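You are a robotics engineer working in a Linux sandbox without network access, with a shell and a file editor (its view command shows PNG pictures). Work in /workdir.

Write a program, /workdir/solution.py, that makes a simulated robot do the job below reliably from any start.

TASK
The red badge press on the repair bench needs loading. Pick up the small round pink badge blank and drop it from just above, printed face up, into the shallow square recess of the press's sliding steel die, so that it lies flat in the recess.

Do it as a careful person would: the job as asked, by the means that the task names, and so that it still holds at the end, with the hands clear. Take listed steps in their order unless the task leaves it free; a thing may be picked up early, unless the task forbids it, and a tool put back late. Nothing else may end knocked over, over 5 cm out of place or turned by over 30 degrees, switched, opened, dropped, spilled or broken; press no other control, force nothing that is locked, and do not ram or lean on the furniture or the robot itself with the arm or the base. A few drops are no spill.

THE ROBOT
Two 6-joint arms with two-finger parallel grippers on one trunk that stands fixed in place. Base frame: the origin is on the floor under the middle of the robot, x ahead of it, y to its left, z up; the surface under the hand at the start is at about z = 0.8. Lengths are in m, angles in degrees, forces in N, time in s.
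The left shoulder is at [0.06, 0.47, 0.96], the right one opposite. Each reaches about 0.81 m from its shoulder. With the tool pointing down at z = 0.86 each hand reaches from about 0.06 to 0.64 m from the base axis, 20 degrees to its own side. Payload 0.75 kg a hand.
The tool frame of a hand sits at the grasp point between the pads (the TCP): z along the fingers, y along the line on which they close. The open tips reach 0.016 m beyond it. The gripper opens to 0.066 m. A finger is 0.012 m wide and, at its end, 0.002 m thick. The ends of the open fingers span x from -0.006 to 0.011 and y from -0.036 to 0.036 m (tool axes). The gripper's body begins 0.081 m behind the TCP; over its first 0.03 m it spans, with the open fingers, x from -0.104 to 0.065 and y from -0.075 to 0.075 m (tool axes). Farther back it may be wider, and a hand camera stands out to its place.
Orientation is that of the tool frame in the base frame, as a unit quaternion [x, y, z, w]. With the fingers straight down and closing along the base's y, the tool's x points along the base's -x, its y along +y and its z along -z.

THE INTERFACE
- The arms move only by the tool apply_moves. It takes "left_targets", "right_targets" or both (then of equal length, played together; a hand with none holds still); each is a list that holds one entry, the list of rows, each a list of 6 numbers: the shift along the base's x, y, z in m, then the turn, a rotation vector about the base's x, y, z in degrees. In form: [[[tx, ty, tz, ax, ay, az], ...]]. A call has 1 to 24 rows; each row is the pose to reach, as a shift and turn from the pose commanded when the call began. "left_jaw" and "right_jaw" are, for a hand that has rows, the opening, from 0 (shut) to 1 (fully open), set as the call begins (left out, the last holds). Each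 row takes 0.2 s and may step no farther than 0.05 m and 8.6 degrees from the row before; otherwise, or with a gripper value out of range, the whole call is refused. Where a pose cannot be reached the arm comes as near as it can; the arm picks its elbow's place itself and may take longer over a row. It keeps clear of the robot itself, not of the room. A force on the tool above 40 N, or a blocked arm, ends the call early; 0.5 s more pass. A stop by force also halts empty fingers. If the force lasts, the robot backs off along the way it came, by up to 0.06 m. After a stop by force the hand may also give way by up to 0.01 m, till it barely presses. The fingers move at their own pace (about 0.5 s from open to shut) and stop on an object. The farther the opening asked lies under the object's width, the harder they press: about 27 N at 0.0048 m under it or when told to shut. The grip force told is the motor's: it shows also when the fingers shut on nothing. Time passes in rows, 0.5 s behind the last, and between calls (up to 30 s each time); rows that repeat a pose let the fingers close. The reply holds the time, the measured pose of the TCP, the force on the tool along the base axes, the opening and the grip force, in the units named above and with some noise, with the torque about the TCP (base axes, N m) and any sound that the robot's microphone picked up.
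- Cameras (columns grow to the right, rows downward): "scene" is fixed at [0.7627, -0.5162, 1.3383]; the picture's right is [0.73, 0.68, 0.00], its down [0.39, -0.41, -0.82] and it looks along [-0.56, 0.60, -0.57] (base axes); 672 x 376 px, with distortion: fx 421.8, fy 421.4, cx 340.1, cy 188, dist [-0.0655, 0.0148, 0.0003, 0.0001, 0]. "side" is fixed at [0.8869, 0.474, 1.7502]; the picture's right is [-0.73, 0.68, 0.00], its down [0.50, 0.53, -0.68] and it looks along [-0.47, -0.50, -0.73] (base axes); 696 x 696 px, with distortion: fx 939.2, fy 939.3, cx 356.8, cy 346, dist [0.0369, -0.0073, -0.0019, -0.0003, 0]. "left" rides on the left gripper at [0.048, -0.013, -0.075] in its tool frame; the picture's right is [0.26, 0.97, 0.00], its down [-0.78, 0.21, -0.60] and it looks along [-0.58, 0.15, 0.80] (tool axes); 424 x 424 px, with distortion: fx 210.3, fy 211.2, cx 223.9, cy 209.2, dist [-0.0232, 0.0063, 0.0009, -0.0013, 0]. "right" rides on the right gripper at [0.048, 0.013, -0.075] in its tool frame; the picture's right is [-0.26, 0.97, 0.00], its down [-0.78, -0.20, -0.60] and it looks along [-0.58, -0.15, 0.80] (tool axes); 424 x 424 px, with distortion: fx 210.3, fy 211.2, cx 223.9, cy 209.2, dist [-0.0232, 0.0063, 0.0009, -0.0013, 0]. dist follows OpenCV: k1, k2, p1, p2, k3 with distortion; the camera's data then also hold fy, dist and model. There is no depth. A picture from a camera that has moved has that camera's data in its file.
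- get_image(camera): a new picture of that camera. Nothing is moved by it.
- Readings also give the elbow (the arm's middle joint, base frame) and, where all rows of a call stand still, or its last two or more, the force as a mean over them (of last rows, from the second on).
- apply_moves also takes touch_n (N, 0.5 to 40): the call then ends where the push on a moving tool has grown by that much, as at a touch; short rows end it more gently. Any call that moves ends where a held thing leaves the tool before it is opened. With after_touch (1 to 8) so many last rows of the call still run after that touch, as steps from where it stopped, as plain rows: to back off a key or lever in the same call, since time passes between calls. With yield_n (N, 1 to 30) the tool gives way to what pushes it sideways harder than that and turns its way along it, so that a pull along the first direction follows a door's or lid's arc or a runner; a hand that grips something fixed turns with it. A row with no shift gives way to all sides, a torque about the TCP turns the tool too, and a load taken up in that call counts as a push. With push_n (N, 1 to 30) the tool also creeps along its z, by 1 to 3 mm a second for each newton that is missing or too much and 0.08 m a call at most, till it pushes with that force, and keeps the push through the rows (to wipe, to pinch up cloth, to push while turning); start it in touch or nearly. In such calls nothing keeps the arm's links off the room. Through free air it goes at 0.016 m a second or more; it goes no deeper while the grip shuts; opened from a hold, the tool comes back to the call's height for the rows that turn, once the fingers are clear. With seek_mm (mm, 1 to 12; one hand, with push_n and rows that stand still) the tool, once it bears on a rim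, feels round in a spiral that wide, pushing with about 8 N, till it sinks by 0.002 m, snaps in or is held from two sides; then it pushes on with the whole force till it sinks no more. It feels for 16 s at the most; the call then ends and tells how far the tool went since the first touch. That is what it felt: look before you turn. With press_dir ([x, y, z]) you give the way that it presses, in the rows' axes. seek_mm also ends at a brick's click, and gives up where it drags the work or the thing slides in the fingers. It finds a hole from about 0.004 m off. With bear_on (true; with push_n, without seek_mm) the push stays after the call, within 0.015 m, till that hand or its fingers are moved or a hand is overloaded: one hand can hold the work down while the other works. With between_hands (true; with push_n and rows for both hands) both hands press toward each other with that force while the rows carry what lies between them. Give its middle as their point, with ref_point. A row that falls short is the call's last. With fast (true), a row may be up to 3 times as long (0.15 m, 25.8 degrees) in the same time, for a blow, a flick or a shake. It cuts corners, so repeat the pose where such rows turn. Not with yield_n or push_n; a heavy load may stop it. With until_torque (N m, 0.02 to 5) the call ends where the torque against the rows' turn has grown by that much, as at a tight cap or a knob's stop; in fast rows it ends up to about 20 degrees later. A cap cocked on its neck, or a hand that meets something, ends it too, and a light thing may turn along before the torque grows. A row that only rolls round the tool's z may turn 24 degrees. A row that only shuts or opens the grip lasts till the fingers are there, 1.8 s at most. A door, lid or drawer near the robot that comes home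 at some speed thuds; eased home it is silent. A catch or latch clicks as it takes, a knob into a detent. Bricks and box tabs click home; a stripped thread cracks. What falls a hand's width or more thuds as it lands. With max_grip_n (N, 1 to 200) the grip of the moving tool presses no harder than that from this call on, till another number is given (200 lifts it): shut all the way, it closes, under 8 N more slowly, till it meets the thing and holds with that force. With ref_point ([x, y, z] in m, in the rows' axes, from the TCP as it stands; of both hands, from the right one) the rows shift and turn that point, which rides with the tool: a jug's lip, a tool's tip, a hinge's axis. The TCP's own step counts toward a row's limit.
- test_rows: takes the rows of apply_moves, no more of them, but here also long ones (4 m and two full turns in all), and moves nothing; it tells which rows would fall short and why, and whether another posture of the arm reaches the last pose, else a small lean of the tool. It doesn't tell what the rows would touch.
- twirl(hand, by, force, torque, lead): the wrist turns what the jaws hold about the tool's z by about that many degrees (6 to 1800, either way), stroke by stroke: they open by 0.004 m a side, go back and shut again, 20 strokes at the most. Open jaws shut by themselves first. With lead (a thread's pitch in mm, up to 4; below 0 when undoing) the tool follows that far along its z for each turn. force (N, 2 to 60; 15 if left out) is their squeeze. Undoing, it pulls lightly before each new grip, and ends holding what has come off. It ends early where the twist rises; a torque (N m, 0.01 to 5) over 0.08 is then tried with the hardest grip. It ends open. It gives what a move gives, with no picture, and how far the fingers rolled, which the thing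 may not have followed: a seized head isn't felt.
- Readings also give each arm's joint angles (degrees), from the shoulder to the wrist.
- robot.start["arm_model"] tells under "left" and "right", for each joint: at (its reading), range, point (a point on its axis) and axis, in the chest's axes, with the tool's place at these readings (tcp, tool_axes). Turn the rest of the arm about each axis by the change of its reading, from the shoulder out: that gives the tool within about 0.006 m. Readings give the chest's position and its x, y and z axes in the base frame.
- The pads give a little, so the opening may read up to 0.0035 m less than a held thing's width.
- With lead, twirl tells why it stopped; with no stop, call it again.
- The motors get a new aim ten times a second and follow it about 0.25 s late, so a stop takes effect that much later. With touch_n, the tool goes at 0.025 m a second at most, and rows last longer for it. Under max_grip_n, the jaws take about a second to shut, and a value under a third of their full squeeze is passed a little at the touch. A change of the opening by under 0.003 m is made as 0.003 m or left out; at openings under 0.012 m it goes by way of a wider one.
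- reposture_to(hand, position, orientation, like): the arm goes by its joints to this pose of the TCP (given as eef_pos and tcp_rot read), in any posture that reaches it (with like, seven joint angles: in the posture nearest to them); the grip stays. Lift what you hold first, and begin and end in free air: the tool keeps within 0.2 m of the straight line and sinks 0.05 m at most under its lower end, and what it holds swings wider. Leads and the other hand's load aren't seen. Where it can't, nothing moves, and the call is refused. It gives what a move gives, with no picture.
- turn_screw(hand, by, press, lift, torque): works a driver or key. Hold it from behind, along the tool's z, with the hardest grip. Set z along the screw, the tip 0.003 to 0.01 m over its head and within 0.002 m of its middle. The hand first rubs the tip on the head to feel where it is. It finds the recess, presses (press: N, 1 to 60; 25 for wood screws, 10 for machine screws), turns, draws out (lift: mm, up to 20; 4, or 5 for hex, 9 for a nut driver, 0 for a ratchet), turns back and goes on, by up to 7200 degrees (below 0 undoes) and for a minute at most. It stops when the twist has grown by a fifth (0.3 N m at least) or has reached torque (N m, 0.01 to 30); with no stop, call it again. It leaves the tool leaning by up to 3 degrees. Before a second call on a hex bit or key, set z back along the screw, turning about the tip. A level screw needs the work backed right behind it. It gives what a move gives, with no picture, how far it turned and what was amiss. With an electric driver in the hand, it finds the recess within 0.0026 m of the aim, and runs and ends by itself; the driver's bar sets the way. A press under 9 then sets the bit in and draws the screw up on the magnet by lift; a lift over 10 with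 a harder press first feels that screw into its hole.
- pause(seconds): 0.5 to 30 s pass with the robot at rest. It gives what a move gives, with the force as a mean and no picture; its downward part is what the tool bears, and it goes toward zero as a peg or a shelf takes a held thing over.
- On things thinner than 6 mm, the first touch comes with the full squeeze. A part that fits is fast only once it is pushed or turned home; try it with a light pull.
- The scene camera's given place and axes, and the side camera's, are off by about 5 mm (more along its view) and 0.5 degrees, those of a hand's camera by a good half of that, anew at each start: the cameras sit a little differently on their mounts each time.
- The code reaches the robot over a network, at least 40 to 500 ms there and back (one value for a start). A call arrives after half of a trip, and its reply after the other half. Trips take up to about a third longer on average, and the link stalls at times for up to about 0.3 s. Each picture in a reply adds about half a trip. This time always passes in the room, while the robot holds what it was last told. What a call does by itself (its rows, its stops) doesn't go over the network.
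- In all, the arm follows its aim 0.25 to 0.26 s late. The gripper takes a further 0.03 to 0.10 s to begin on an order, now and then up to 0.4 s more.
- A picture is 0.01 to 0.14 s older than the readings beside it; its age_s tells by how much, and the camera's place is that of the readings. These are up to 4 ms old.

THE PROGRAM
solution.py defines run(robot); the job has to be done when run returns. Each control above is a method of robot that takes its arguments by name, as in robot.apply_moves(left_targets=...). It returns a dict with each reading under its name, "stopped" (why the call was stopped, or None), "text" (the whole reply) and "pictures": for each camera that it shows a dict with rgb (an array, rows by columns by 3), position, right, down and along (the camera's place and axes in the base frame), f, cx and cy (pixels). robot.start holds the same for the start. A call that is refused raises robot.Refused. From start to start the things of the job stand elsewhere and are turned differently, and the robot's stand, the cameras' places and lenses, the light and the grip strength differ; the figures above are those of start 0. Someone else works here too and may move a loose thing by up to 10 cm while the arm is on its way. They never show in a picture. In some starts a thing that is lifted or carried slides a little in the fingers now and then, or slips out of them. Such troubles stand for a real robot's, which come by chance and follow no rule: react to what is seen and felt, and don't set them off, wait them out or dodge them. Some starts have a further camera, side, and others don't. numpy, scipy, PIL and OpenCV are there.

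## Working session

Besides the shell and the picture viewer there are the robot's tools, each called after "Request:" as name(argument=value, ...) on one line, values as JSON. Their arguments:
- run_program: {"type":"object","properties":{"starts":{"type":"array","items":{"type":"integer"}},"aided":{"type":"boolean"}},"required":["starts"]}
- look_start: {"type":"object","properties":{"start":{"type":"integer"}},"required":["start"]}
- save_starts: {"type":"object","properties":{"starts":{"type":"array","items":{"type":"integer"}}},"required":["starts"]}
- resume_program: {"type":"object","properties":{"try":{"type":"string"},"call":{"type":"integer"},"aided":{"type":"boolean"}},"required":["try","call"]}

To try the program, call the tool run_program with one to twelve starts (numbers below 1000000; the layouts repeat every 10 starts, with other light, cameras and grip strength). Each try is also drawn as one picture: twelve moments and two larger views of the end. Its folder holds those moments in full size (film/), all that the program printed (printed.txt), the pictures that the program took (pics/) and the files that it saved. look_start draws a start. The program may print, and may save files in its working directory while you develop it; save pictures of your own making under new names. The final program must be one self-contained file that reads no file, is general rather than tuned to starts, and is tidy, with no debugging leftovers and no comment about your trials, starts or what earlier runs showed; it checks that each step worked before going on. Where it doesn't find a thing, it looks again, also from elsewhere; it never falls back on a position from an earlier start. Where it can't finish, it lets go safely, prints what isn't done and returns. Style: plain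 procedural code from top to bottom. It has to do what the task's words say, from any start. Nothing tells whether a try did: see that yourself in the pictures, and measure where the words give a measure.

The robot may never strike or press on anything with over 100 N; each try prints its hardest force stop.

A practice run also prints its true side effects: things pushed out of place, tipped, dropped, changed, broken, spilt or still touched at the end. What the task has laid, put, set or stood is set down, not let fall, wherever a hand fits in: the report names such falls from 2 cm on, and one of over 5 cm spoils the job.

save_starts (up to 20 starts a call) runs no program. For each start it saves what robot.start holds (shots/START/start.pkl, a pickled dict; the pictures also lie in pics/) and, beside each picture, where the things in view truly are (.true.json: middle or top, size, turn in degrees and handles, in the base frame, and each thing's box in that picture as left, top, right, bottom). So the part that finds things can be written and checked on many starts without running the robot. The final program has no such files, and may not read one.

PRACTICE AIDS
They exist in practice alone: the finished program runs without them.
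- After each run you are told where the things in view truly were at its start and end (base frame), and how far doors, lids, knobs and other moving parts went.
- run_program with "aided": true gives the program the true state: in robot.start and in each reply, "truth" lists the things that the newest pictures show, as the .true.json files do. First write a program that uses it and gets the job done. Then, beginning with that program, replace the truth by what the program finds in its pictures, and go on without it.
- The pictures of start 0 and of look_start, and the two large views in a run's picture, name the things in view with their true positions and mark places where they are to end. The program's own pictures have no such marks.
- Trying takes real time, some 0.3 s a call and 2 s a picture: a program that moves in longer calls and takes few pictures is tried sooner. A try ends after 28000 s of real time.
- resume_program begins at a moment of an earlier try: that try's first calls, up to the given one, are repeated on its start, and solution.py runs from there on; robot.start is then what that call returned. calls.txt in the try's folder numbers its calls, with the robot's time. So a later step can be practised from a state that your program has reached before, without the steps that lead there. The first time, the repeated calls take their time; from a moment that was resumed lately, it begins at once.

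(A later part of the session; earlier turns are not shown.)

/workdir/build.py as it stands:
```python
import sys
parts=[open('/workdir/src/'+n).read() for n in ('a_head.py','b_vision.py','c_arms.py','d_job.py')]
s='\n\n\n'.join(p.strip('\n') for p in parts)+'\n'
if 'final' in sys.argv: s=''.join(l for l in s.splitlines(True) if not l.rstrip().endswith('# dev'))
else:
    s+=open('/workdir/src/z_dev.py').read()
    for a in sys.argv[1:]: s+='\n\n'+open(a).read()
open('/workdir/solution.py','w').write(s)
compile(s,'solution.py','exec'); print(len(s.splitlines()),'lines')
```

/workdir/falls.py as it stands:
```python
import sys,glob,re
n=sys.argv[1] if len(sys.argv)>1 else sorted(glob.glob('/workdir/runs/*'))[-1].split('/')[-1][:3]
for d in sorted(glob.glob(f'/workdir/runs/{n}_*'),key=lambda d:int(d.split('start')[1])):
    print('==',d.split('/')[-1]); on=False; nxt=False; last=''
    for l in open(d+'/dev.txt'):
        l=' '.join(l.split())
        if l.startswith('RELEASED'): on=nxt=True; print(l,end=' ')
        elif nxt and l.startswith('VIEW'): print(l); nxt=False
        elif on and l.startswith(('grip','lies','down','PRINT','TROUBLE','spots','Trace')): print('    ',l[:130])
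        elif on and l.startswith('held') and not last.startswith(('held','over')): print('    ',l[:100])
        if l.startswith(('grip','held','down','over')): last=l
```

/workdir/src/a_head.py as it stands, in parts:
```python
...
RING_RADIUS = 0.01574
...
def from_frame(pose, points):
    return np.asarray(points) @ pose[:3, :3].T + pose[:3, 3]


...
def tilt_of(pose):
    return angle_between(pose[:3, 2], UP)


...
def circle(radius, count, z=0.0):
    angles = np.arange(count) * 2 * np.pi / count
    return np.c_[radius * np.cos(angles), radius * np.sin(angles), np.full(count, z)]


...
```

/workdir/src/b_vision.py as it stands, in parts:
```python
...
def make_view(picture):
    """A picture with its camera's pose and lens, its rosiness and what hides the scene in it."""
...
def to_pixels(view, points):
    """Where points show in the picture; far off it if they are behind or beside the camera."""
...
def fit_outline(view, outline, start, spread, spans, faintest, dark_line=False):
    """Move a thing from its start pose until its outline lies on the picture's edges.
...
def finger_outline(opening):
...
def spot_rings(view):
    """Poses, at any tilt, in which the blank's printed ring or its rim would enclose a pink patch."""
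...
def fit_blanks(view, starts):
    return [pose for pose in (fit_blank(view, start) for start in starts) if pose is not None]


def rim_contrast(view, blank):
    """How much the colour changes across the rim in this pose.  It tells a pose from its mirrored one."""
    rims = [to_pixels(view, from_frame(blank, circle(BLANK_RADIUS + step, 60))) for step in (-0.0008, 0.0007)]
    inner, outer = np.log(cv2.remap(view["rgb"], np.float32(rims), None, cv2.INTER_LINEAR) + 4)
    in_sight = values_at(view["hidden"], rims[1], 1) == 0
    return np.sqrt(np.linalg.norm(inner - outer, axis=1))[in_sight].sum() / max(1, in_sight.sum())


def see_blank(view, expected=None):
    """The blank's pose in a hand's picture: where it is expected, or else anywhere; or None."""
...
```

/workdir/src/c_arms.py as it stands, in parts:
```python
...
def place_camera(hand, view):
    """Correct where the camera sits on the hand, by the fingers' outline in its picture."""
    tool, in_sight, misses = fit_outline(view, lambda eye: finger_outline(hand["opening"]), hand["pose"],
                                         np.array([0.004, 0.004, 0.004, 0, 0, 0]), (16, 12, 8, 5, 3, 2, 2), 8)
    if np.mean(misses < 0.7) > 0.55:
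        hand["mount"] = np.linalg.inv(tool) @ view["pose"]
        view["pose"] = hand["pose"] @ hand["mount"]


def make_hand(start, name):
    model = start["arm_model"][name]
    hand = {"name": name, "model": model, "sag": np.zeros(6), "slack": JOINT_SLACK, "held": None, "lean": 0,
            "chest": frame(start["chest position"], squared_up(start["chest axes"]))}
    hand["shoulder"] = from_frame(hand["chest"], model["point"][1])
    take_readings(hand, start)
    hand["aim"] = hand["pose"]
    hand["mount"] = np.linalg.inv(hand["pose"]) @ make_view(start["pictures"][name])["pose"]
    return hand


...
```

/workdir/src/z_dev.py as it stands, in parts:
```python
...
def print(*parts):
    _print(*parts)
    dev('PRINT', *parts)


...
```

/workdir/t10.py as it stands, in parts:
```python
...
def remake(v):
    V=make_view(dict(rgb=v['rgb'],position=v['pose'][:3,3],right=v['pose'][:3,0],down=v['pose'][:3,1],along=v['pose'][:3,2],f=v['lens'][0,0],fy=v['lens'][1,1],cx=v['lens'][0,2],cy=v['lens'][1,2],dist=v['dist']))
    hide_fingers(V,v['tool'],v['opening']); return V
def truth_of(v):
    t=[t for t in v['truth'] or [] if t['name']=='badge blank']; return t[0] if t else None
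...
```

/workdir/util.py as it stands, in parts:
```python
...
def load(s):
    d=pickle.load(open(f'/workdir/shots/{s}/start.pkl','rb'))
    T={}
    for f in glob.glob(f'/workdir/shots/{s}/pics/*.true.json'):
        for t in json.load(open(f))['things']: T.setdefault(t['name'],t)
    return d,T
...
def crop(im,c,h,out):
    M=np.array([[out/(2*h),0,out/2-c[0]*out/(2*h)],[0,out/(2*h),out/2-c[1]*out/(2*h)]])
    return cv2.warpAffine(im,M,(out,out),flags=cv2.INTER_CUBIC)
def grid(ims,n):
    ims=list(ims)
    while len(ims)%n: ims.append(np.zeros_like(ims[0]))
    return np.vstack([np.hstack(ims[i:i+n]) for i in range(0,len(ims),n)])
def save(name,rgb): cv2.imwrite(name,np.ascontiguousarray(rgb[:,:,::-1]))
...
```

Request:
run_program(starts=[40,41,42,43,44,46], aided=true)

```text
start 40: the program ran to its end; ended at 218 s after 159 calls; force stops 0; side effects: none; picture: runs/023_start40/film.png
truly, at the start (base frame, m): badge blank middle [0.47, -0.202, 0.802], turned 85.0 degrees; badge press die cup top [0.41, 0.11, 0.837], turned 0.0 degrees; badge press lever middle [0.41, 0.189, 1.139], turned to -0.0 degrees (shut 0.0, open 55.0); badge press ram middle [0.41, 0.225, 0.9], slid to 0.0 (shut 0.0, open 0.029); badge press die middle [0.41, 0.105, 0.829], slid to 0.0 (shut 0.0, open 0.115); badge press middle [0.41, 0.19, 0.895], turned 0.0 degrees; battery tester bay spring middle [0.545, -0.046, 0.827], slid to -0.0 (shut 0.0, open 0.003); battery tester test button middle [0.57, -0.084, 0.829], slid to -0.0 (shut 0.0, open 0.002); flat batteries tray middle [0.56, 0.095, 0.808], turned -90.0 degrees; battery tester middle [0.585, -0.065, 0.816], turned -90.0 degrees; solder reel middle [0.56, 0.23, 0.813], turned -90.0 degrees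; yellow patch cable middle [0.601, -0.26, 0.804]; battery middle [0.69, 0.067, 0.811], turned -90.0 degrees; battery middle [0.69, 0.101, 0.811], turned -90.0 degrees; battery middle [0.69, 0.033, 0.811], turned -90.0 degrees; brass tip cleaner middle [0.67, 0.21, 0.815], turned -90.0 degrees
truly, at the end (base frame, m): badge blank middle [0.41, 0.11, 0.839], turned 164.0 degrees; badge press die cup top [0.41, 0.11, 0.837], turned 0.0 degrees; badge press ram middle [0.41, 0.225, 0.9], slid to 0.0 (shut 0.0, open 0.029); badge press middle [0.41, 0.19, 0.895], turned 0.0 degrees; badge press die middle [0.41, 0.105, 0.829], slid to 0.0 (shut 0.0, open 0.115); badge press lever middle [0.41, 0.189, 1.139], turned to -0.0 degrees (shut 0.0, open 55.0); solder reel middle [0.56, 0.23, 0.813], turned -90.0 degrees; yellow patch cable middle [0.601, -0.26, 0.804]; grey patch cable middle [0.601, -0.41, 0.804]; flat batteries tray middle [0.56, 0.095, 0.808], turned -90.0 degrees; pedal board middle [0.58, 0.37, 0.81], turned -95.0 degrees; battery tester test button middle [0.57, -0.084, 0.829], slid to -0.0 (shut 0.0, open 0.002); battery tester bay spring middle [0.545, -0.046, 0.827], slid to -0.0 (shut 0.0, open 0.003); battery tester middle [0.585, -0.065, 0.816], turned -90.0 degrees
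truly, parts that move: badge press lever turns from 0 (shut) to 55 (open) degrees: -0 at the start, -0 to -0 on the way, -0 at the end; badge press ram slides from 0 (shut) to 29 (open) mm: 0 at the start, 0 to 0 on the way, 0 at the end; badge press die slides from 0 (shut) to 115 (open) mm: 0 at the start, 0 to 0 on the way, 0 at the end; battery tester bay spring slides from 0 (shut) to 3 (open) mm: -0 at the start, -0 to -0 on the way, -0 at the end; battery tester test button slides from 0 (shut) to 2 (open) mm: -0 at the start, -0 to -0 on the way, -0 at the end
Trying again: the right arm stopped: stopped in row 11 (right hand): the held thing left the tool; the commanded pose is now the measured one.
Trying again: the blank is no longer in the hand.
Trying again: the blank is not where it was seen.
Trying again: the left arm stopped: stopped in row 20 (left hand): the held thing left the tool; the commanded pose is now the measured one.
Trying again: the blank is no longer in the hand.
The blank lies flat in the die's recess, printed face up.

start 41: the program ran to its end; ended at 223 s after 132 calls; force stops 0; side effects: blank tipped; picture: runs/023_start41/film.png
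truly, at the start (base frame, m): badge blank middle [0.352, -0.094, 0.802], turned -146.0 degrees; badge press die cup top [0.41, 0.11, 0.837], turned 0.0 degrees; badge press lever middle [0.41, 0.189, 1.139], turned to -0.0 degrees (shut 0.0, open 55.0); badge press ram middle [0.41, 0.225, 0.9], slid to 0.0 (shut 0.0, open 0.029); badge press die middle [0.41, 0.105, 0.829], slid to 0.0 (shut 0.0, open 0.115); badge press middle [0.41, 0.19, 0.895], turned 0.0 degrees; battery tester bay spring middle [0.545, -0.046, 0.827], slid to -0.0 (shut 0.0, open 0.003); battery tester test button middle [0.57, -0.084, 0.829], slid to -0.0 (shut 0.0, open 0.002); battery tester middle [0.585, -0.065, 0.816], turned -90.0 degrees; yellow patch cable middle [0.601, -0.26, 0.804]; flat batteries tray middle [0.56, 0.095, 0.808], turned -90.0 degrees; solder reel middle [0.56, 0.23, 0.813], turned -90.0 degrees; battery middle [0.69, -0.001, 0.811], turned -90.0 degrees
truly, at the end (base frame, m): badge blank middle [0.314, 0.108, 0.802], turned -118.0 degrees; badge press die cup top [0.41, 0.11, 0.837], turned 0.0 degrees; badge press ram middle [0.41, 0.225, 0.9], slid to 0.0 (shut 0.0, open 0.029); badge press middle [0.41, 0.19, 0.895], turned 0.0 degrees; badge press die middle [0.41, 0.105, 0.829], slid to 0.0 (shut 0.0, open 0.115); badge press lever middle [0.41, 0.189, 1.139], turned to -0.0 degrees (shut 0.0, open 55.0); solder reel middle [0.56, 0.23, 0.813], turned -90.0 degrees; yellow patch cable middle [0.601, -0.26, 0.804]; grey patch cable middle [0.601, -0.41, 0.804]; flat batteries tray middle [0.56, 0.095, 0.808], turned -90.0 degrees; pedal board middle [0.58, 0.37, 0.81], turned -95.0 degrees; battery tester test button middle [0.57, -0.084, 0.829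], slid to -0.0 (shut 0.0, open 0.002); battery tester bay spring middle [0.545, -0.046, 0.827], slid to -0.0 (shut 0.0, open 0.003); battery tester middle [0.585, -0.065, 0.816], turned -90.0 degrees
truly, parts that move: badge press lever turns from 0 (shut) to 55 (open) degrees: -0 at the start, -0 to -0 on the way, -0 at the end; badge press ram slides from 0 (shut) to 29 (open) mm: 0 at the start, 0 to 0 on the way, 0 at the end; badge press die slides from 0 (shut) to 115 (open) mm: 0 at the start, 0 to 0 on the way, 0 at the end; battery tester bay spring slides from 0 (shut) to 3 (open) mm: -0 at the start, -0 to -0 on the way, -0 at the end; battery tester test button slides from 0 (shut) to 2 (open) mm: -0 at the start, -0 to -0 on the way, -0 at the end
Trying again: the blank is not where it was seen.
Not done: the blank is not in the die's recess, as no blank was found with its printed face up.

start 42: the program ran to its end; ended at 159 s after 110 calls; force stops 0; side effects: none; picture: runs/023_start42/film.png
truly, at the start (base frame, m): badge blank middle [0.489, -0.161, 0.802], turned -28.0 degrees; badge press die cup top [0.41, 0.11, 0.837], turned 0.0 degrees; badge press lever middle [0.41, 0.189, 1.139], turned to -0.0 degrees (shut 0.0, open 55.0); badge press ram middle [0.41, 0.225, 0.9], slid to 0.0 (shut 0.0, open 0.029); badge press die middle [0.41, 0.105, 0.829], slid to 0.0 (shut 0.0, open 0.115); badge press middle [0.41, 0.19, 0.895], turned 0.0 degrees; flat batteries tray middle [0.56, 0.095, 0.808], turned -90.0 degrees; battery tester bay spring middle [0.545, -0.046, 0.827], slid to -0.0 (shut 0.0, open 0.003); solder reel middle [0.56, 0.23, 0.813], turned -90.0 degrees; battery tester test button middle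 [0.57, -0.084, 0.829], slid to -0.0 (shut 0.0, open 0.002); battery tester middle [0.585, -0.065, 0.816], turned -90.0 degrees; brass tip cleaner middle [0.67, 0.21, 0.815], turned -90.0 degrees; battery middle [0.69, 0.101, 0.811], turned -90.0 degrees; battery middle [0.69, 0.067, 0.811], turned -90.0 degrees; battery middle [0.69, 0.033, 0.811], turned -90.0 degrees; battery tray middle [0.69, 0.05, 0.807], turned -90.0 degrees
truly, at the end (base frame, m): badge blank middle [0.41, 0.11, 0.839], turned 61.0 degrees; badge press die cup top [0.41, 0.11, 0.837], turned 0.0 degrees; badge press ram middle [0.41, 0.225, 0.9], slid to 0.0 (shut 0.0, open 0.029); badge press middle [0.41, 0.19, 0.895], turned 0.0 degrees; badge press die middle [0.41, 0.105, 0.829], slid to 0.0 (shut 0.0, open 0.115); badge press lever middle [0.41, 0.189, 1.139], turned to -0.0 degrees (shut 0.0, open 55.0); solder reel middle [0.56, 0.23, 0.813], turned -90.0 degrees; yellow patch cable middle [0.601, -0.26, 0.804]; grey patch cable middle [0.601, -0.41, 0.804]; flat batteries tray middle [0.56, 0.095, 0.808], turned -90.0 degrees; battery tester test button middle [0.57, -0.084, 0.829], slid to -0.0 (shut 0.0, open 0.002); battery tester bay spring middle [0.545, -0.046, 0.827], slid to -0.0 (shut 0.0, open 0.003); pedal board middle [0.58, 0.37, 0.81], turned -95.0 degrees; battery tester middle [0.585, -0.065, 0.816], turned -90.0 degrees
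truly, parts that move: badge press lever turns from 0 (shut) to 55 (open) degrees: -0 at the start, -0 to -0 on the way, -0 at the end; badge press ram slides from 0 (shut) to 29 (open) mm: 0 at the start, 0 to 0 on the way, 0 at the end; badge press die slides from 0 (shut) to 115 (open) mm: 0 at the start, 0 to 0 on the way, 0 at the end; battery tester bay spring slides from 0 (shut) to 3 (open) mm: -0 at the start, -0 to -0 on the way, -0 at the end; battery tester test button slides from 0 (shut) to 2 (open) mm: -0 at the start, -0 to -0 on the way, -0 at the end
The blank lies flat in the die's recess, printed face up.

start 43: the program ran to its end; ended at 182 s after 119 calls; force stops 0; side effects: none; picture: runs/023_start43/film.png
truly, at the start (base frame, m): badge blank middle [0.419, -0.006, 0.802], turned 175.0 degrees; badge press die cup top [0.41, 0.11, 0.837], turned 0.0 degrees; badge press lever middle [0.41, 0.189, 1.139], turned to -0.0 degrees (shut 0.0, open 55.0); badge press ram middle [0.41, 0.225, 0.9], slid to 0.0 (shut 0.0, open 0.029); badge press middle [0.41, 0.19, 0.895], turned 0.0 degrees; battery tester bay spring middle [0.545, -0.046, 0.827], slid to -0.0 (shut 0.0, open 0.003); battery tester test button middle [0.57, -0.084, 0.829], slid to -0.0 (shut 0.0, open 0.002); badge press die middle [0.41, 0.105, 0.829], slid to 0.0 (shut 0.0, open 0.115); battery tester middle [0.585, -0.065, 0.816], turned -90.0 degrees; yellow patch cable middle [0.601, -0.26, 0.804]; flat batteries tray middle [0.56, 0.095, 0.808], turned -90.0 degrees; solder reel middle [0.56, 0.23, 0.813], turned -90.0 degrees; battery middle [0.69, -0.001, 0.811], turned -90.0 degrees; felt bench block middle [0.715, -0.055, 0.812],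 turned -90.0 degrees; grey patch cable middle [0.601, -0.41, 0.804]; battery middle [0.69, 0.033, 0.811], turned -90.0 degrees
truly, at the end (base frame, m): badge blank middle [0.41, 0.11, 0.839], turned -164.0 degrees; badge press die cup top [0.41, 0.11, 0.837], turned 0.0 degrees; badge press ram middle [0.41, 0.225, 0.9], slid to 0.0 (shut 0.0, open 0.029); badge press middle [0.41, 0.19, 0.895], turned 0.0 degrees; badge press die middle [0.41, 0.105, 0.829], slid to 0.0 (shut 0.0, open 0.115); badge press lever middle [0.41, 0.189, 1.139], turned to -0.0 degrees (shut 0.0, open 55.0); solder reel middle [0.56, 0.23, 0.813], turned -90.0 degrees; yellow patch cable middle [0.601, -0.26, 0.804]; grey patch cable middle [0.601, -0.41, 0.804]; flat batteries tray middle [0.56, 0.095, 0.808], turned -90.0 degrees; pedal board middle [0.58, 0.37, 0.81], turned -95.0 degrees; battery tester test button middle [0.57, -0.084, 0.829], slid to -0.0 (shut 0.0, open 0.002); battery tester bay spring middle [0.545, -0.046, 0.827], slid to -0.0 (shut 0.0, open 0.003); battery tester middle [0.585, -0.065, 0.816], turned -90.0 degrees
truly, parts that move: badge press lever turns from 0 (shut) to 55 (open) degrees: -0 at the start, -0 to -0 on the way, -0 at the end; badge press ram slides from 0 (shut) to 29 (open) mm: 0 at the start, 0 to 0 on the way, 0 at the end; battery tester bay spring slides from 0 (shut) to 3 (open) mm: -0 at the start, -0 to -0 on the way, -0 at the end; battery tester test button slides from 0 (shut) to 2 (open) mm: -0 at the start, -0 to -0 on the way, -0 at the end; badge press die slides from 0 (shut) to 115 (open) mm: 0 at the start, 0 to 0 on the way, 0 at the end
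Trying again: the blank is not where it was seen.
The blank lies flat in the die's recess, printed face up.

start 44: the program ran to its end; ended at 212 s after 128 calls; force stops 0; side effects: blank tipped; picture: runs/023_start44/film.png
truly, at the start (base frame, m): badge blank middle [0.51, -0.015, 0.802], turned -116.0 degrees; badge press die cup top [0.46, 0.11, 0.837], turned 0.0 degrees; badge press lever middle [0.46, 0.189, 1.139], turned to -0.0 degrees (shut 0.0, open 55.0); badge press ram middle [0.46, 0.225, 0.9], slid to 0.0 (shut 0.0, open 0.029); badge press middle [0.46, 0.19, 0.895], turned 0.0 degrees; badge press die middle [0.46, 0.105, 0.829], slid to 0.0 (shut 0.0, open 0.115); battery tester bay spring middle [0.595, -0.046, 0.827], slid to -0.0 (shut 0.0, open 0.003); battery tester test button middle [0.62, -0.084, 0.829], slid to -0.0 (shut 0.0, open 0.002); battery tester middle [0.635, -0.065, 0.816], turned -90.0 degrees; flat batteries tray middle [0.61, 0.095, 0.808], turned -90.0 degrees; solder reel middle [0.61, 0.23, 0.813], turned -90.0 degrees; yellow patch cable middle [0.651, -0.26, 0.804]; pedal board middle [0.63, 0.37, 0.81], turned -95.0 degrees; battery middle [0.74, -0.001, 0.811], turned -90.0 degrees; battery middle [0.74, 0.033, 0.811], turned -90.0 degrees
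truly, at the end (base frame, m): badge blank middle [0.372, 0.113, 0.811], turned -103.0 degrees; badge press die cup top [0.46, 0.11, 0.837], turned 0.0 degrees; badge press ram middle [0.46, 0.225, 0.9], slid to 0.0 (shut 0.0, open 0.029); badge press middle [0.46, 0.19, 0.895], turned 0.0 degrees; badge press die middle [0.46, 0.105, 0.829], slid to 0.0 (shut 0.0, open 0.115); badge press lever middle [0.46, 0.189, 1.139], turned to -0.0 degrees (shut 0.0, open 55.0); solder reel middle [0.61, 0.23, 0.813], turned -90.0 degrees; flat batteries tray middle [0.61, 0.095, 0.808], turned -90.0 degrees; pedal board middle [0.63, 0.37, 0.81], turned -95.0 degrees; yellow patch cable middle [0.651, -0.26, 0.804]; grey patch cable middle [0.651, -0.41, 0.804]; battery tester bay spring middle [0.595, -0.046, 0.827], slid to -0.0 (shut 0.0, open 0.003); battery tester test button middle [0.62, -0.084, 0.829], slid to -0.0 (shut 0.0, open 0.002)
truly, parts that move: badge press lever turns from 0 (shut) to 55 (open) degrees: -0 at the start, -0 to -0 on the way, -0 at the end; badge press ram slides from 0 (shut) to 29 (open) mm: 0 at the start, 0 to 0 on the way, 0 at the end; badge press die slides from 0 (shut) to 115 (open) mm: 0 at the start, 0 to 0 on the way, 0 at the end; battery tester bay spring slides from 0 (shut) to 3 (open) mm: -0 at the start, -0 to -0 on the way, -0 at the end; battery tester test button slides from 0 (shut) to 2 (open) mm: -0 at the start, -0 to -0 on the way, -0 at the end
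Not done: the blank is not in the die's recess, as no blank was found with its printed face up.

start 46: the program ran to its end; ended at 156 s after 102 calls; force stops 0; side effects: none; picture: runs/023_start46/film.png
truly, at the start (base frame, m): badge blank middle [0.371, -0.101, 0.802], turned -2.0 degrees; badge press die cup top [0.41, 0.11, 0.837], turned 0.0 degrees; badge press ram middle [0.41, 0.225, 0.9], slid to 0.0 (shut 0.0, open 0.029); badge press lever middle [0.41, 0.189, 1.139], turned to -0.0 degrees (shut 0.0, open 55.0); badge press die middle [0.41, 0.105, 0.829], slid to 0.0 (shut 0.0, open 0.115); badge press middle [0.41, 0.19, 0.895], turned 0.0 degrees; battery tester bay spring middle [0.545, -0.046, 0.827], slid to -0.0 (shut 0.0, open 0.003); battery tester test button middle [0.57, -0.084, 0.829], slid to -0.0 (shut 0.0, open 0.002); flat batteries tray middle [0.56, 0.095, 0.808], turned -90.0 degrees; solder reel middle [0.56, 0.23, 0.813], turned -90.0 degrees; battery tester middle [0.585, -0.065, 0.816], turned -90.0 degrees; yellow patch cable middle [0.601, -0.26, 0.804]; brass tip cleaner middle [0.67, 0.21, 0.815], turned -90.0 degrees; pedal board middle [0.58, 0.37, 0.81], turned -95.0 degrees; battery middle [0.69, 0.101, 0.811], turned -90.0 degrees; battery middle [0.69, 0.067, 0.811], turned -90.0 degrees
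truly, at the end (base frame, m): badge blank middle [0.41, 0.109, 0.839], turned 65.0 degrees; badge press die cup top [0.41, 0.11, 0.837], turned 0.0 degrees; badge press ram middle [0.41, 0.225, 0.9], slid to 0.0 (shut 0.0, open 0.029); badge press middle [0.41, 0.19, 0.895], turned 0.0 degrees; badge press die middle [0.41, 0.105, 0.829], slid to 0.0 (shut 0.0, open 0.115); badge press lever middle [0.41, 0.189, 1.139], turned to -0.0 degrees (shut 0.0, open 55.0); solder reel middle [0.56, 0.23, 0.813], turned -90.0 degrees; yellow patch cable middle [0.601, -0.26, 0.804]; grey patch cable middle [0.601, -0.41, 0.804]; flat batteries tray middle [0.56, 0.095, 0.808], turned -90.0 degrees; battery tester test button middle [0.57, -0.084, 0.829], slid to -0.0 (shut 0.0, open 0.002); battery tester bay spring middle [0.545, -0.046, 0.827], slid to -0.0 (shut 0.0, open 0.003); pedal board middle [0.58, 0.37, 0.81], turned -95.0 degrees; battery tester middle [0.585, -0.065, 0.816], turned -90.0 degrees
truly, parts that move: badge press ram slides from 0 (shut) to 29 (open) mm: 0 at the start, 0 to 0 on the way, 0 at the end; badge press lever turns from 0 (shut) to 55 (open) degrees: -0 at the start, -0 to -0 on the way, -0 at the end; badge press die slides from 0 (shut) to 115 (open) mm: 0 at the start, 0 to 0 on the way, 0 at the end; battery tester bay spring slides from 0 (shut) to 3 (open) mm: -0 at the start, -0 to -0 on the way, -0 at the end; battery tester test button slides from 0 (shut) to 2 (open) mm: -0 at the start, -0 to -0 on the way, -0 at the end
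The blank lies flat in the die's recess, printed face up.
```

```bash
cd /workdir && python falls.py 023 | cut -c1-130 | grep -v "^     held \[ *[3-6]\.[0-9]* .* \[ *-\?0\." ; sed -n 76,86p runs/022_start17/dev.txt | cut -c1-200; sed -n 103,112p runs/022_start17/dev.txt | cut -c1-200
```

```text
== 023_start40
RELEASED [-47. 0. 8.] VIEW 38 left call 91 [[0.355, 0.112, 0.823]]
     grip 25.52 left -0.8959 0 [-55.33 0.71 -15.15] [-14.63 1.89]
     down [-0.42 0.84 1.06] [0.23 0.13 0.04]
     held [ 4.03 0.01 10.59] [4.72 1.17] w 0.0377
RELEASED [-54. 6. 8.] VIEW 50 left call 117 [[0.355, 0.117, 0.823]]
     grip 11 left -0.5218 0 [-55.28 5.34 -15.31] [-13.79 0.11]
     down [-1.08 1.69 0.29] [0.1 0.03 0.18]
     held [ 4.86 -0.05 11.38] [5.01 0.88] w 0.0377
RELEASED [0. 0. 0.] VIEW 69 left call 157 [[0.41, 0.11, 0.839]]
     lies [-0.35 -0.1 -2.87] [0.04 0.14]
     PRINT The blank lies flat in the die's recess, printed face up.
== 023_start41
RELEASED [-44. -3. 8.] VIEW 26 left call 59 [[0.314, 0.108, 0.802]]
     spots [(np.float64(0.87), array([528., -46., 804.])), (np.float64(0.93), array([368., 49., 804.])), (np.float64(1.0), array([
     TROUBLE no blank was found with its printed face up
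     spots [(np.float64(0.75), array([529., -46., 804.])), (np.float64(0.92), array([368., 48., 804.])), (np.float64(0.99), array(
     TROUBLE no blank was found with its printed face up
     spots [(np.float64(0.85), array([529., -46., 804.])), (np.float64(0.93), array([ 557., -109., 804.])), (np.float64(0.94), arr
     TROUBLE no blank was found with its printed face up
     PRINT Not done: the blank is not in the die's recess, as no blank was found with its printed face up.
== 023_start42
RELEASED [-52. -8. 8.] VIEW 26 left call 60 [[0.356, 0.104, 0.824]]
     grip 59.74 left -2.026 0 [-53.18 -10.77 -14.11] [-13.27 2.37]
     down [-1.11 -0.07 -0.15] [ 0.19 0.06 -0.06]
     held [ 5.17 0.25 12.15] [ 3.9 -0.04] w 0.0372
RELEASED [-67. 4. 8.] VIEW 37 left call 84 [[0.342, 0.113, 0.818]]
     grip 106.9 left 7.338 0 [-66.08 -1.3 -18.91] [2.14 3.34]
     down [0.04 0.29 0.54] [-0. 0.25 -0.24]
RELEASED [0. 0. 0.] VIEW 48 left call 108 [[0.41, 0.11, 0.839]]
     lies [-0.2 0.3 -2.76] [-0.18 -0. ]
     PRINT The blank lies flat in the die's recess, printed face up.
== 023_start43
RELEASED [-49. 10. 8.] VIEW 16 left call 38 [[0.355, 0.122, 0.823]]
     grip 26.86 left 0.2111 0 [-54.44 13.29 -15.39] [-15.38 -0.52]
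     down [-0.74 -0.86 1.67] [ 0.01 0.1 -0.13]
     held [ 4.18 0.07 10.12] [ 6.53 -0.09] w 0.0366
     grip 0.07865 left -33.15 0 [-107.96 -109.19 -36. ] [-1.57 -1.03]
     down [-1.45 -0.79 0.61] [0.06 0.15 0.1 ]
RELEASED [-80. 0. 4.] VIEW 33 left call 78 [[0.321, 0.109, 0.811]]
     grip 65.56 left -4.202 0 [-88.67 -0.05 -27.56] [-28.15 -0.12]
     down [-0.45 -1.07 2. ] [ 0.16 -0.03 0.07]
     held [ 3.86 -0.02 9.91] [18.83 -1.18] w 0.0366
     grip 0.07924 left -33.17 0 [-107.02 -111.36 -35.79] [-1.51 -1.15]
     down [ 0.1 -0.28 0.43] [-0.05 -0.19 -0.04]
RELEASED [0. 0. 0.] VIEW 50 left call 117 [[0.41, 0.11, 0.839]]
     lies [-0.27 -0.01 -2.78] [-0.02 0.03]
     PRINT The blank lies flat in the die's recess, printed face up.
== 023_start44
RELEASED [-42. 3. 8.] VIEW 23 left call 55 [[0.372, 0.113, 0.811]]
     spots [(np.float64(1.1), array([350., 251., 804.])), (np.float64(2.69), array([437., 245., 804.])), (np.float64(0.99), array(
     TROUBLE no blank was found with its printed face up
     spots [(np.float64(1.25), array([374., 248., 804.])), (np.float64(1.35), array([345., 253., 804.])), (np.float64(2.44), array
     TROUBLE no blank was found with its printed face up
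     spots [(np.float64(1.21), array([373., 248., 804.])), (np.float64(2.48), array([436., 245., 804.])), (np.float64(1.06), array
     TROUBLE no blank was found with its printed face up
     PRINT Not done: the blank is not in the die's recess, as no blank was found with its printed face up.
== 023_start46
RELEASED [-60. -30. 8.] VIEW 21 left call 50 [[0.349, 0.079, 0.822]]
     grip 8.959 left 6.979 0 [-62. -29.09 -16.55] [-14.2 -0.93]
     down [-0.68 0.19 1.99] [ 0.26 -0.09 0.09]
     held [4.41 0.15 9.88] [ 4.25 -0.04] w 0.0374
RELEASED [-72. -50. 8.] VIEW 31 left call 72 [[0.338, 0.06, 0.818]]
     grip 1.117 left -5.339 0 [-72.82 -48.12 -20.23] [ 0.38 -1.73]
     down [-0.92 -0.02 0.3 ] [0.37 0.35 0.05]
RELEASED [0. 0. 0.] VIEW 44 left call 100 [[0.41, 0.109, 0.839]]
     lies [ 0.3 -0.84 -2.88] [0.04 0.05]
     PRINT The blank lies flat in the die's recess, printed face up.
   call 39 t 75 F [-7.4, 10.9, -1.4] w 0.0564 0.1  
follow left 3 at [346.6 152.6 846.3] miss [-0.63 -0.96 -0.7 ] q [ 0.08  0.29 -0.37  0.25  0.42 -0.05] drv [-1.    1.    1.   -1.   -1.    0.88] sag [ 0.15 -0.95 -1.67 -0.78  0.86  0.49] slk [0.26 0.96
VIEW 17 left call 40 [[0.348, 0.158, 0.822]]
  down [-1.81 -1.27  0.78] [0.06 0.33 0.06]
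   call 41 t 77.4 F [-3.6, 4.5, -1.7] w 0 18.6  
PRINT Trying again: the fingers missed the blank.
   call 42 t 80 F [7.7, -8.5, 0.4] w 0 19.8  
follow left 6 at [347.5 151.4 882.4] miss [-1.   0.1 -2.4] q [-0.06  0.37 -0.12  0.46  0.23 -0.55] drv [ 0. -1. -1.  1.  1. -1.] sag [ 0.15 -0.95 -1.67 -0.78  0.86  0.49] slk [0.26 0.96 0.54 0.25 0.27
   call 43 t 82.1 F [4.2, -4.8, -0.8] w 0.0557 0  
VIEW 18 left call 44 [[0.348, 0.158, 0.822]]
grip 18.62 left 1.918 0 [-65.87  -4.6   -4.37] [-16.22  -0.25]
   call 53 t 95.1 F [2.2, -1.2, -0.9] w 0.0557 0.1  
follow left 3 at [350.5 151.5 835.8] miss [0.01 0.46 0.17] q [ 0.01  0.15 -0.34 -0.02  0.65 -0.2 ] drv [-0.8  1.   1.  -1.  -1.   1. ] sag [ 0.17 -0.65 -1.71 -0.49  1.02  0.39] slk [0.1  0.84 0.36 0.0
VIEW 23 left call 54 [[0.348, 0.158, 0.822]]
  down [-1.08 -0.03  2.12] [ 0.33  0.22 -0.12]
   call 55 t 97.5 F [-0.4, 2.3, 0.3] w 0.0372 25.7  
   call 56 t 99.8 F [0.7, -1.8, -1.9] w 0.0372 24.3  
follow left 4 at [349.  153.3 853.1] miss [ 1.3 -1.7  2.7] q [ 0.03 -0.19 -0.26 -0.08 -0.03 -0.06] drv [ 0. -1. -1.  1.  1. -1.] sag [ 0.17 -0.65 -1.71 -0.49  1.02  0.39] slk [0.1  0.84 0.36 0.09 0.36
VIEW 24 left call 57 [[0.347, 0.159, 0.839]]
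  held [ 4.57 -0.23  9.51] [6.43 0.45] w 0.0372
   call 58 t 106 F [-9.4, 19.9, 0.0] w 0.0372 25.5  
```

```bash
cd /workdir && sed -n 57,75p runs/022_start17/dev.txt | grep -E "blank|VIEW" | cut -c1-120; cat > t21.py <<'E'
from t11 import *
Vs=pickle.load(open('runs/022_start17/views.pkl','rb')); ims=[]
for i in (13,14,15,17,18):
    v=Vs[i]; V=remake(v); t=truth_of(v); c=np.array(t['centre'])
    C=fit_blanks(V,spot_rings(V))
    print(i,len(spot_rings(V)),[(((p[:3,3]-c)*1e3).round().tolist(),round(tilt_of(p)),round(float(rim_contrast(V,p)),2)) for p in C])
    p=see_blank(V); px=to_pixels(V,p[:3,3]); dist=np.linalg.norm(p[:3,3]-V['pose'][:3,3])
    h=0.03*210/dist; S=240/(2*h); im=crop(v['rgb'],px,h,240).copy(); T=lambda p:((p-px)*S+120).round().astype(np.int32)
    for q in T(to_pixels(V,from_frame(p,circle(RING_RADIUS,20)))): cv2.circle(im,q,1,(0,255,255),-1)
    r=cv2.applyColorMap(np.clip((V['rosy']+0.1)*255,0,255).astype(np.uint8),cv2.COLORMAP_TURBO)[:,:,::-1]
    ims.append(np.vstack([im,crop(np.ascontiguousarray(r),px,h,240)]))
save('m_a.png',grid(ims,5))
E
python t21.py
```

```text
VIEW 12 left call 30 [[0.348, 0.158, 0.822]]
VIEW 13 left call 32 [[0.348, 0.158, 0.822]]
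  blank [349.91 152.71 824.4 ] [-16.18  -0.14] miss [-0.38 -2.38  4.68] [-0.61 -0.15  0.  ]
VIEW 14 left call 34 [[0.348, 0.158, 0.822]]
  blank [350.47 152.92 824.22] [-16.41  -0.19] miss [ 0.28 -2.49  2.91] [-0.91 -0.38 -0.14]
VIEW 15 left call 36 [[0.348, 0.158, 0.822]]
  blank [343.32 151.41 834.55] [-16.37  -0.26] miss [-7.69  1.34  9.4 ] [ 0.14 -0.13  0.07]
VIEW 16 left call 38 [[0.348, 0.158, 0.822]]
  blank [343.87 151.49 835.07] [-16.48  -0.34] miss [ 1.06  1.   -0.57] [ 0.07 -0.02  0.06]
13 12 [([1.0, -6.0, 2.0], 43, 1.05), ([2.0, -5.0, 2.0], 16, 1.14)]
14 8 [([2.0, -5.0, 2.0], 42, 1.06), ([2.0, -5.0, 2.0], 17, 1.14)]
15 8 [([-6.0, -7.0, 12.0], 50, 1.0), ([-5.0, -7.0, 13.0], 17, 1.17)]
17 8 [([-6.0, -7.0, 12.0], 54, 0.94), ([-5.0, -7.0, 13.0], 17, 1.13)]
18 8 [([-3.0, -6.0, 13.0], 40, 1.06), ([-3.0, -6.0, 13.0], 16, 1.13)]
```

View /workdir/m_a.png

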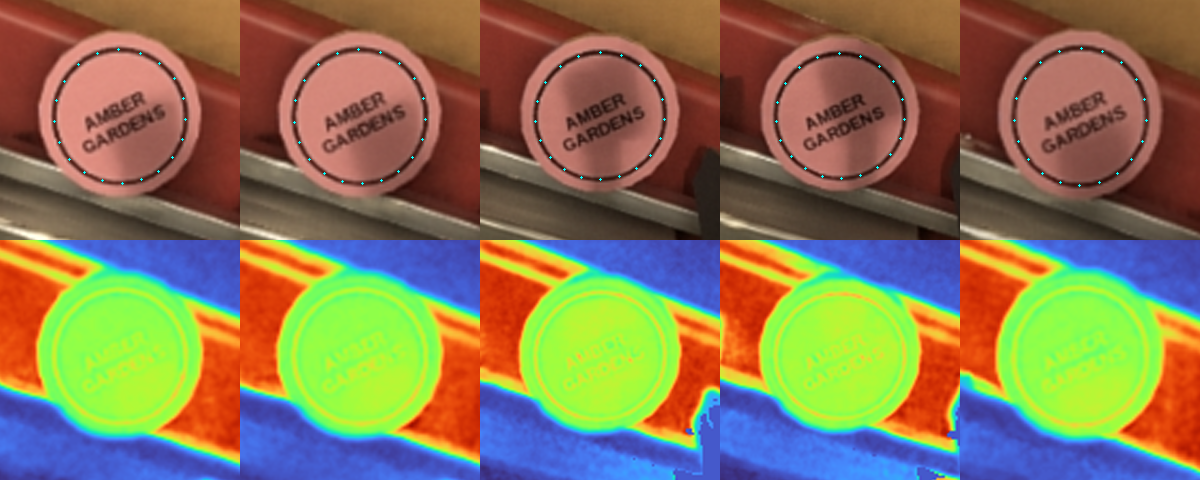

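```bash
cd /workdir && cat > t22.py <<'E'
from util import *
for d in sorted(glob.glob('runs/01[4-6]_*')+glob.glob('runs/02*_*')):
    Vs=pickle.load(open(d+'/views.pkl','rb')); out=''
    for n,sy in (('left',-13),('right',13)):
        M=[];I=[]
        for i,v in enumerate(Vs):
            if v['name']!=n: continue
            m=(np.linalg.inv(v['tool'])@v['pose'])[:3,3]*1e3-[48,sy,-75]
            if not M or np.linalg.norm(m-M[-1])>1e-3: M.append(m);I.append(i)
        M=np.array(M); med=np.median(M,axis=0); dv=np.linalg.norm(M-med,axis=1)
        out+=f' {n[0]} n{len(M)} {med.round(1)} '+' '.join(f'!{i}:{x:.1f}' for i,x in zip(I,dv) if x>0.9)
    print(d[5:],out)
E
python t22.py
```

```text
014_start11  l n3 [ 1.2 -2.2  0.5]  r n2 [ 2.4  2.8 -0.1] 
014_start13  l n4 [ 1.8 -3.   3. ]  r n1 [-2.5  1.   1. ] 
014_start6  l n3 [ 2.5 -0.5 -5.3]  r n3 [ 6.3  0.6 -4.5] 
014_start7  l n3 [-0.7  1.9 -1.9]  r n1 [-0.5 -0.8  2.1] 
014_start8  l n3 [-1.6  1.2  2.8]  r n3 [ 2.8 -1.5  0.3] 
014_start9  l n3 [-1.9 -1.4 -1.4]  r n4 [0.4 2.3 0.6] 
015_start10  l n4 [-2.8  1.6  1.1]  r n3 [ 1.  -0.6 -1.2] 
015_start12  l n3 [-2.3 -0.1  2.1]  r n5 [-0.9  0.2 -0.7] 
015_start15  l n3 [ 3.6 -1.2 -1.1]  r n1 [ 1.1 -2.1 -0. ] 
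015_start16  l n3 [-2.3  0.4  2.6]  r n3 [-0.6 -1.5  1.3] 
015_start17  l n3 [ 0.8  2.3 -4.3]  r n1 [ 1.4 -0.1 -3.7] 
015_start18  l n3 [ 3.9  1.6 -0.1]  r n3 [ 1.2  3.6 -1.9] 
015_start19  l n3 [ 0.6  3.2 -0.2]  r n3 [-0.5 -0.5  1.5] 
015_start20  l n3 [ 0.6  2.2 -1.5]  r n3 [1.3 1.8 0.3] 
015_start21  l n3 [-1.8  2.4  3.8]  r n3 [-0.4 -1.3  0.7] 
015_start22  l n3 [-2.6 -0.4 -2.3]  r n4 [ 4.1 -0.5 -0.9] 
015_start23  l n4 [ 3.7  1.9 -1.7]  r n1 [ 2.3 -1.3  1.9] 
015_start24  l n3 [-2.   1.3 -1.3]  r n3 [-3.1  3.1  2.2] 
016_start27  l n1 [ 0.1 -1.1  2.4]  r n1 [ 0.8 -1.2 -2.8] 
016_start33  l n5 [-3.6  3.6  7.7]  r n1 [-1.7  0.8  1.9] 
016_start37  l n3 [ 2.9 -2.6 -4. ]  r n1 [-1.3 -3.1  2. ] 
020_start27  l n3 [ 0.1 -1.   2.4]  r n1 [ 0.8 -1.2 -2.8] 
020_start65  l n4 [-1.4  4.1  8.2]  r n3 [-2.3 -0.5  4.6] 
020_start67  l n3 [ 3.4 -0.5 -2. ]  r n1 [ 0.4 -0.8 -0.1] 
020_start71  l n3 [-5.3  2.2  3.7]  r n2 [ 4.7  1.7 -2.2] 
020_start93  l n3 [ 1.8  0.9 -0.3]  r n3 [ 3.3  0.1 -2.8] 
020_start98  l n3 [-1.2  1.8  3.3]  r n3 [ 3.2  0.5 -4.4] 
021_start17  l n30 [ 0.8  2.3 -4.3]  r n6 [ 1.4 -0.1 -3.7] 
021_start37  l n9 [ 3.  -2.6 -4. ] !49:1.0 r n1 [-1.3 -3.1  2. ] 
021_start47  l n27 [-0.1  1.7  6.4]  r n1 [-0.4  0.1 -2.8] 
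021_start57  l n4 [ 0.7 -1.   0.2]  r n1 [ 4.9  2.7 -5.9] 
021_start7  l n10 [-0.7  1.9 -1.9]  r n1 [-0.5 -0.8  2.1] 
022_start17  l n13 [ 0.8  2.3 -4.2] !15:12.1 !20:1.7 r n1 [ 1.4 -0.1 -3.7] 
022_start37  l n9 [ 3.  -2.6 -4. ]  r n1 [-1.3 -3.1  2. ] 
022_start47  l n7 [-0.1  1.7  6.2]  r n1 [-0.4  0.1 -2.8] 
022_start7  l n9 [-0.7  1.9 -1.8]  r n1 [-0.5 -0.8  2.1] 
023_start40  l n9 [0.2 3.7 0.4]  r n5 [0.6 1.6 0.2] 
023_start41  l n4 [-0.3  0.6  4.3]  r n3 [-4.1 -2.4  1.1] 
023_start42  l n6 [ 1.5  0.9 -3.6]  r n3 [-4.7 -2.2  2.4] 
023_start43  l n11 [-1.5  4.   3.8]  r n2 [-0.8 -0.4  1.9] 
023_start44  l n3 [ 0.3 -1.8  0.4]  r n3 [-4.  -3.6  2. ] 
023_start46  l n7 [-0.2 -2.5 -1. ]  r n3 [ 3.7 -1.4 -1.7] 
```

```bash
cd /workdir && cat > t23.py <<'E'
from t11 import *
for d in ['022_start17','020_start65','020_start71','014_start11','015_start10','023_start43','014_start6','021_start57']:
    Vs=pickle.load(open(f'runs/{d}/views.pkl','rb')); last={}; out=[]
    for i,v in enumerate(Vs[:28]):
        m=np.linalg.inv(v['tool'])@v['pose']; n=v['name']
        if n in last and np.allclose(m,last[n],atol=1e-7): continue
        V=make_view(dict(rgb=v['rgb'],position=v['pose'][:3,3],right=v['pose'][:3,0],down=v['pose'][:3,1],along=v['pose'][:3,2],f=v['lens'][0,0],fy=v['lens'][1,1],cx=v['lens'][0,2],cy=v['lens'][1,2],dist=v['dist']))
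        tool,ins,mi=fit_outline(V, lambda eye: finger_outline(v["opening"]), v["tool"], np.array([0.004, 0.004, 0.004, 0, 0, 0]), (2, 2), 8)
        out.append(f'{n[0]}{i}:{np.mean(mi<.7):.2f}'); last[n]=m
    print(d,*out)
E
python t23.py
```

```text
022_start17 l0:0.91 r1:1.00 l5:1.00 l7:1.00 l13:0.81 l15:0.55 l20:0.66 l27:1.00
020_start65 l0:1.00 r1:0.97 l5:0.98 r7:1.00 r11:1.00 l17:0.88 l19:0.95
020_start71 l0:0.93 r1:1.00 r7:1.00 l9:1.00 l12:1.00
014_start11 l0:0.88 r1:0.98 r5:1.00 l7:1.00 l10:1.00
015_start10 l0:0.74 r1:1.00 r5:1.00 r8:1.00 l14:0.98 l16:1.00 l17:0.97
023_start43 l0:0.98 r1:1.00 r5:1.00 l7:1.00 l9:1.00 l17:0.84 l18:0.78 l23:0.97 l24:0.95
014_start6 l0:1.00 r1:0.93 r5:0.98 r7:0.98 l12:0.90 l14:0.93
021_start57 l0:1.00 r1:0.98 l5:1.00 l7:1.00 l9:0.93
```

```bash
cd /workdir && python - <<'E'
p='src/c_arms.py'; s=open(p).read()
s=s.replace('''    """Correct where the camera sits on the hand, by the fingers' outline in its picture."""
    tool, in_sight, misses = fit_outline(view, lambda eye: finger_outline(hand["opening"]), hand["pose"],
                                         np.array([0.004, 0.004, 0.004, 0, 0, 0]), (16, 12, 8, 5, 3, 2, 2), 8)
    if np.mean(misses < 0.7) > 0.55:
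        hand["mount"] = np.linalg.inv(tool) @ view["pose"]
''','''    """Correct where the camera sits on the hand, by the fingers' outline, if it fits better than any before."""
    tool, _, misses = fit_outline(view, lambda eye: finger_outline(hand["opening"]), hand["pose"],
                                  np.array([0.004, 0.004, 0.004, 0, 0, 0]), (16, 12, 8, 5, 3, 2, 2), 8)
    if np.mean(misses < 0.7) >= hand["mount_fit"]:
        hand["mount"], hand["mount_fit"] = np.linalg.inv(tool) @ view["pose"], np.mean(misses < 0.7)
''')
s=s.replace('''"held": None, "lean": 0,
            "chest"''','''"held": None, "lean": 0,
            "mount_fit": 0.65, "chest"''')
open(p,'w').write(s)
E
python build.py
for d in runs/016_start33 runs/016_start37 runs/021_start37 runs/022_start17 runs/023_start40; do echo $d; grep -A3 "PRINT.*left the tool" $d/dev.txt | grep VIEW | cut -c1-70; done
```

```text
1122 lines
runs/016_start33
VIEW 28 left call 63 [[0.409, 0.11, 0.839]]
runs/016_start37
runs/021_start37
VIEW 39 left call 93 [[0.368, 0.161, 0.833]]
runs/022_start17
VIEW 11 left call 27 [[0.348, 0.158, 0.822]]
VIEW 53 left call 123 [[0.386, 0.156, 0.842]]
runs/023_start40
VIEW 10 right call 22 [[0.387, -0.201, 0.802]]
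VIEW 26 left call 64 [[0.299, 0.045, 0.802]]
```

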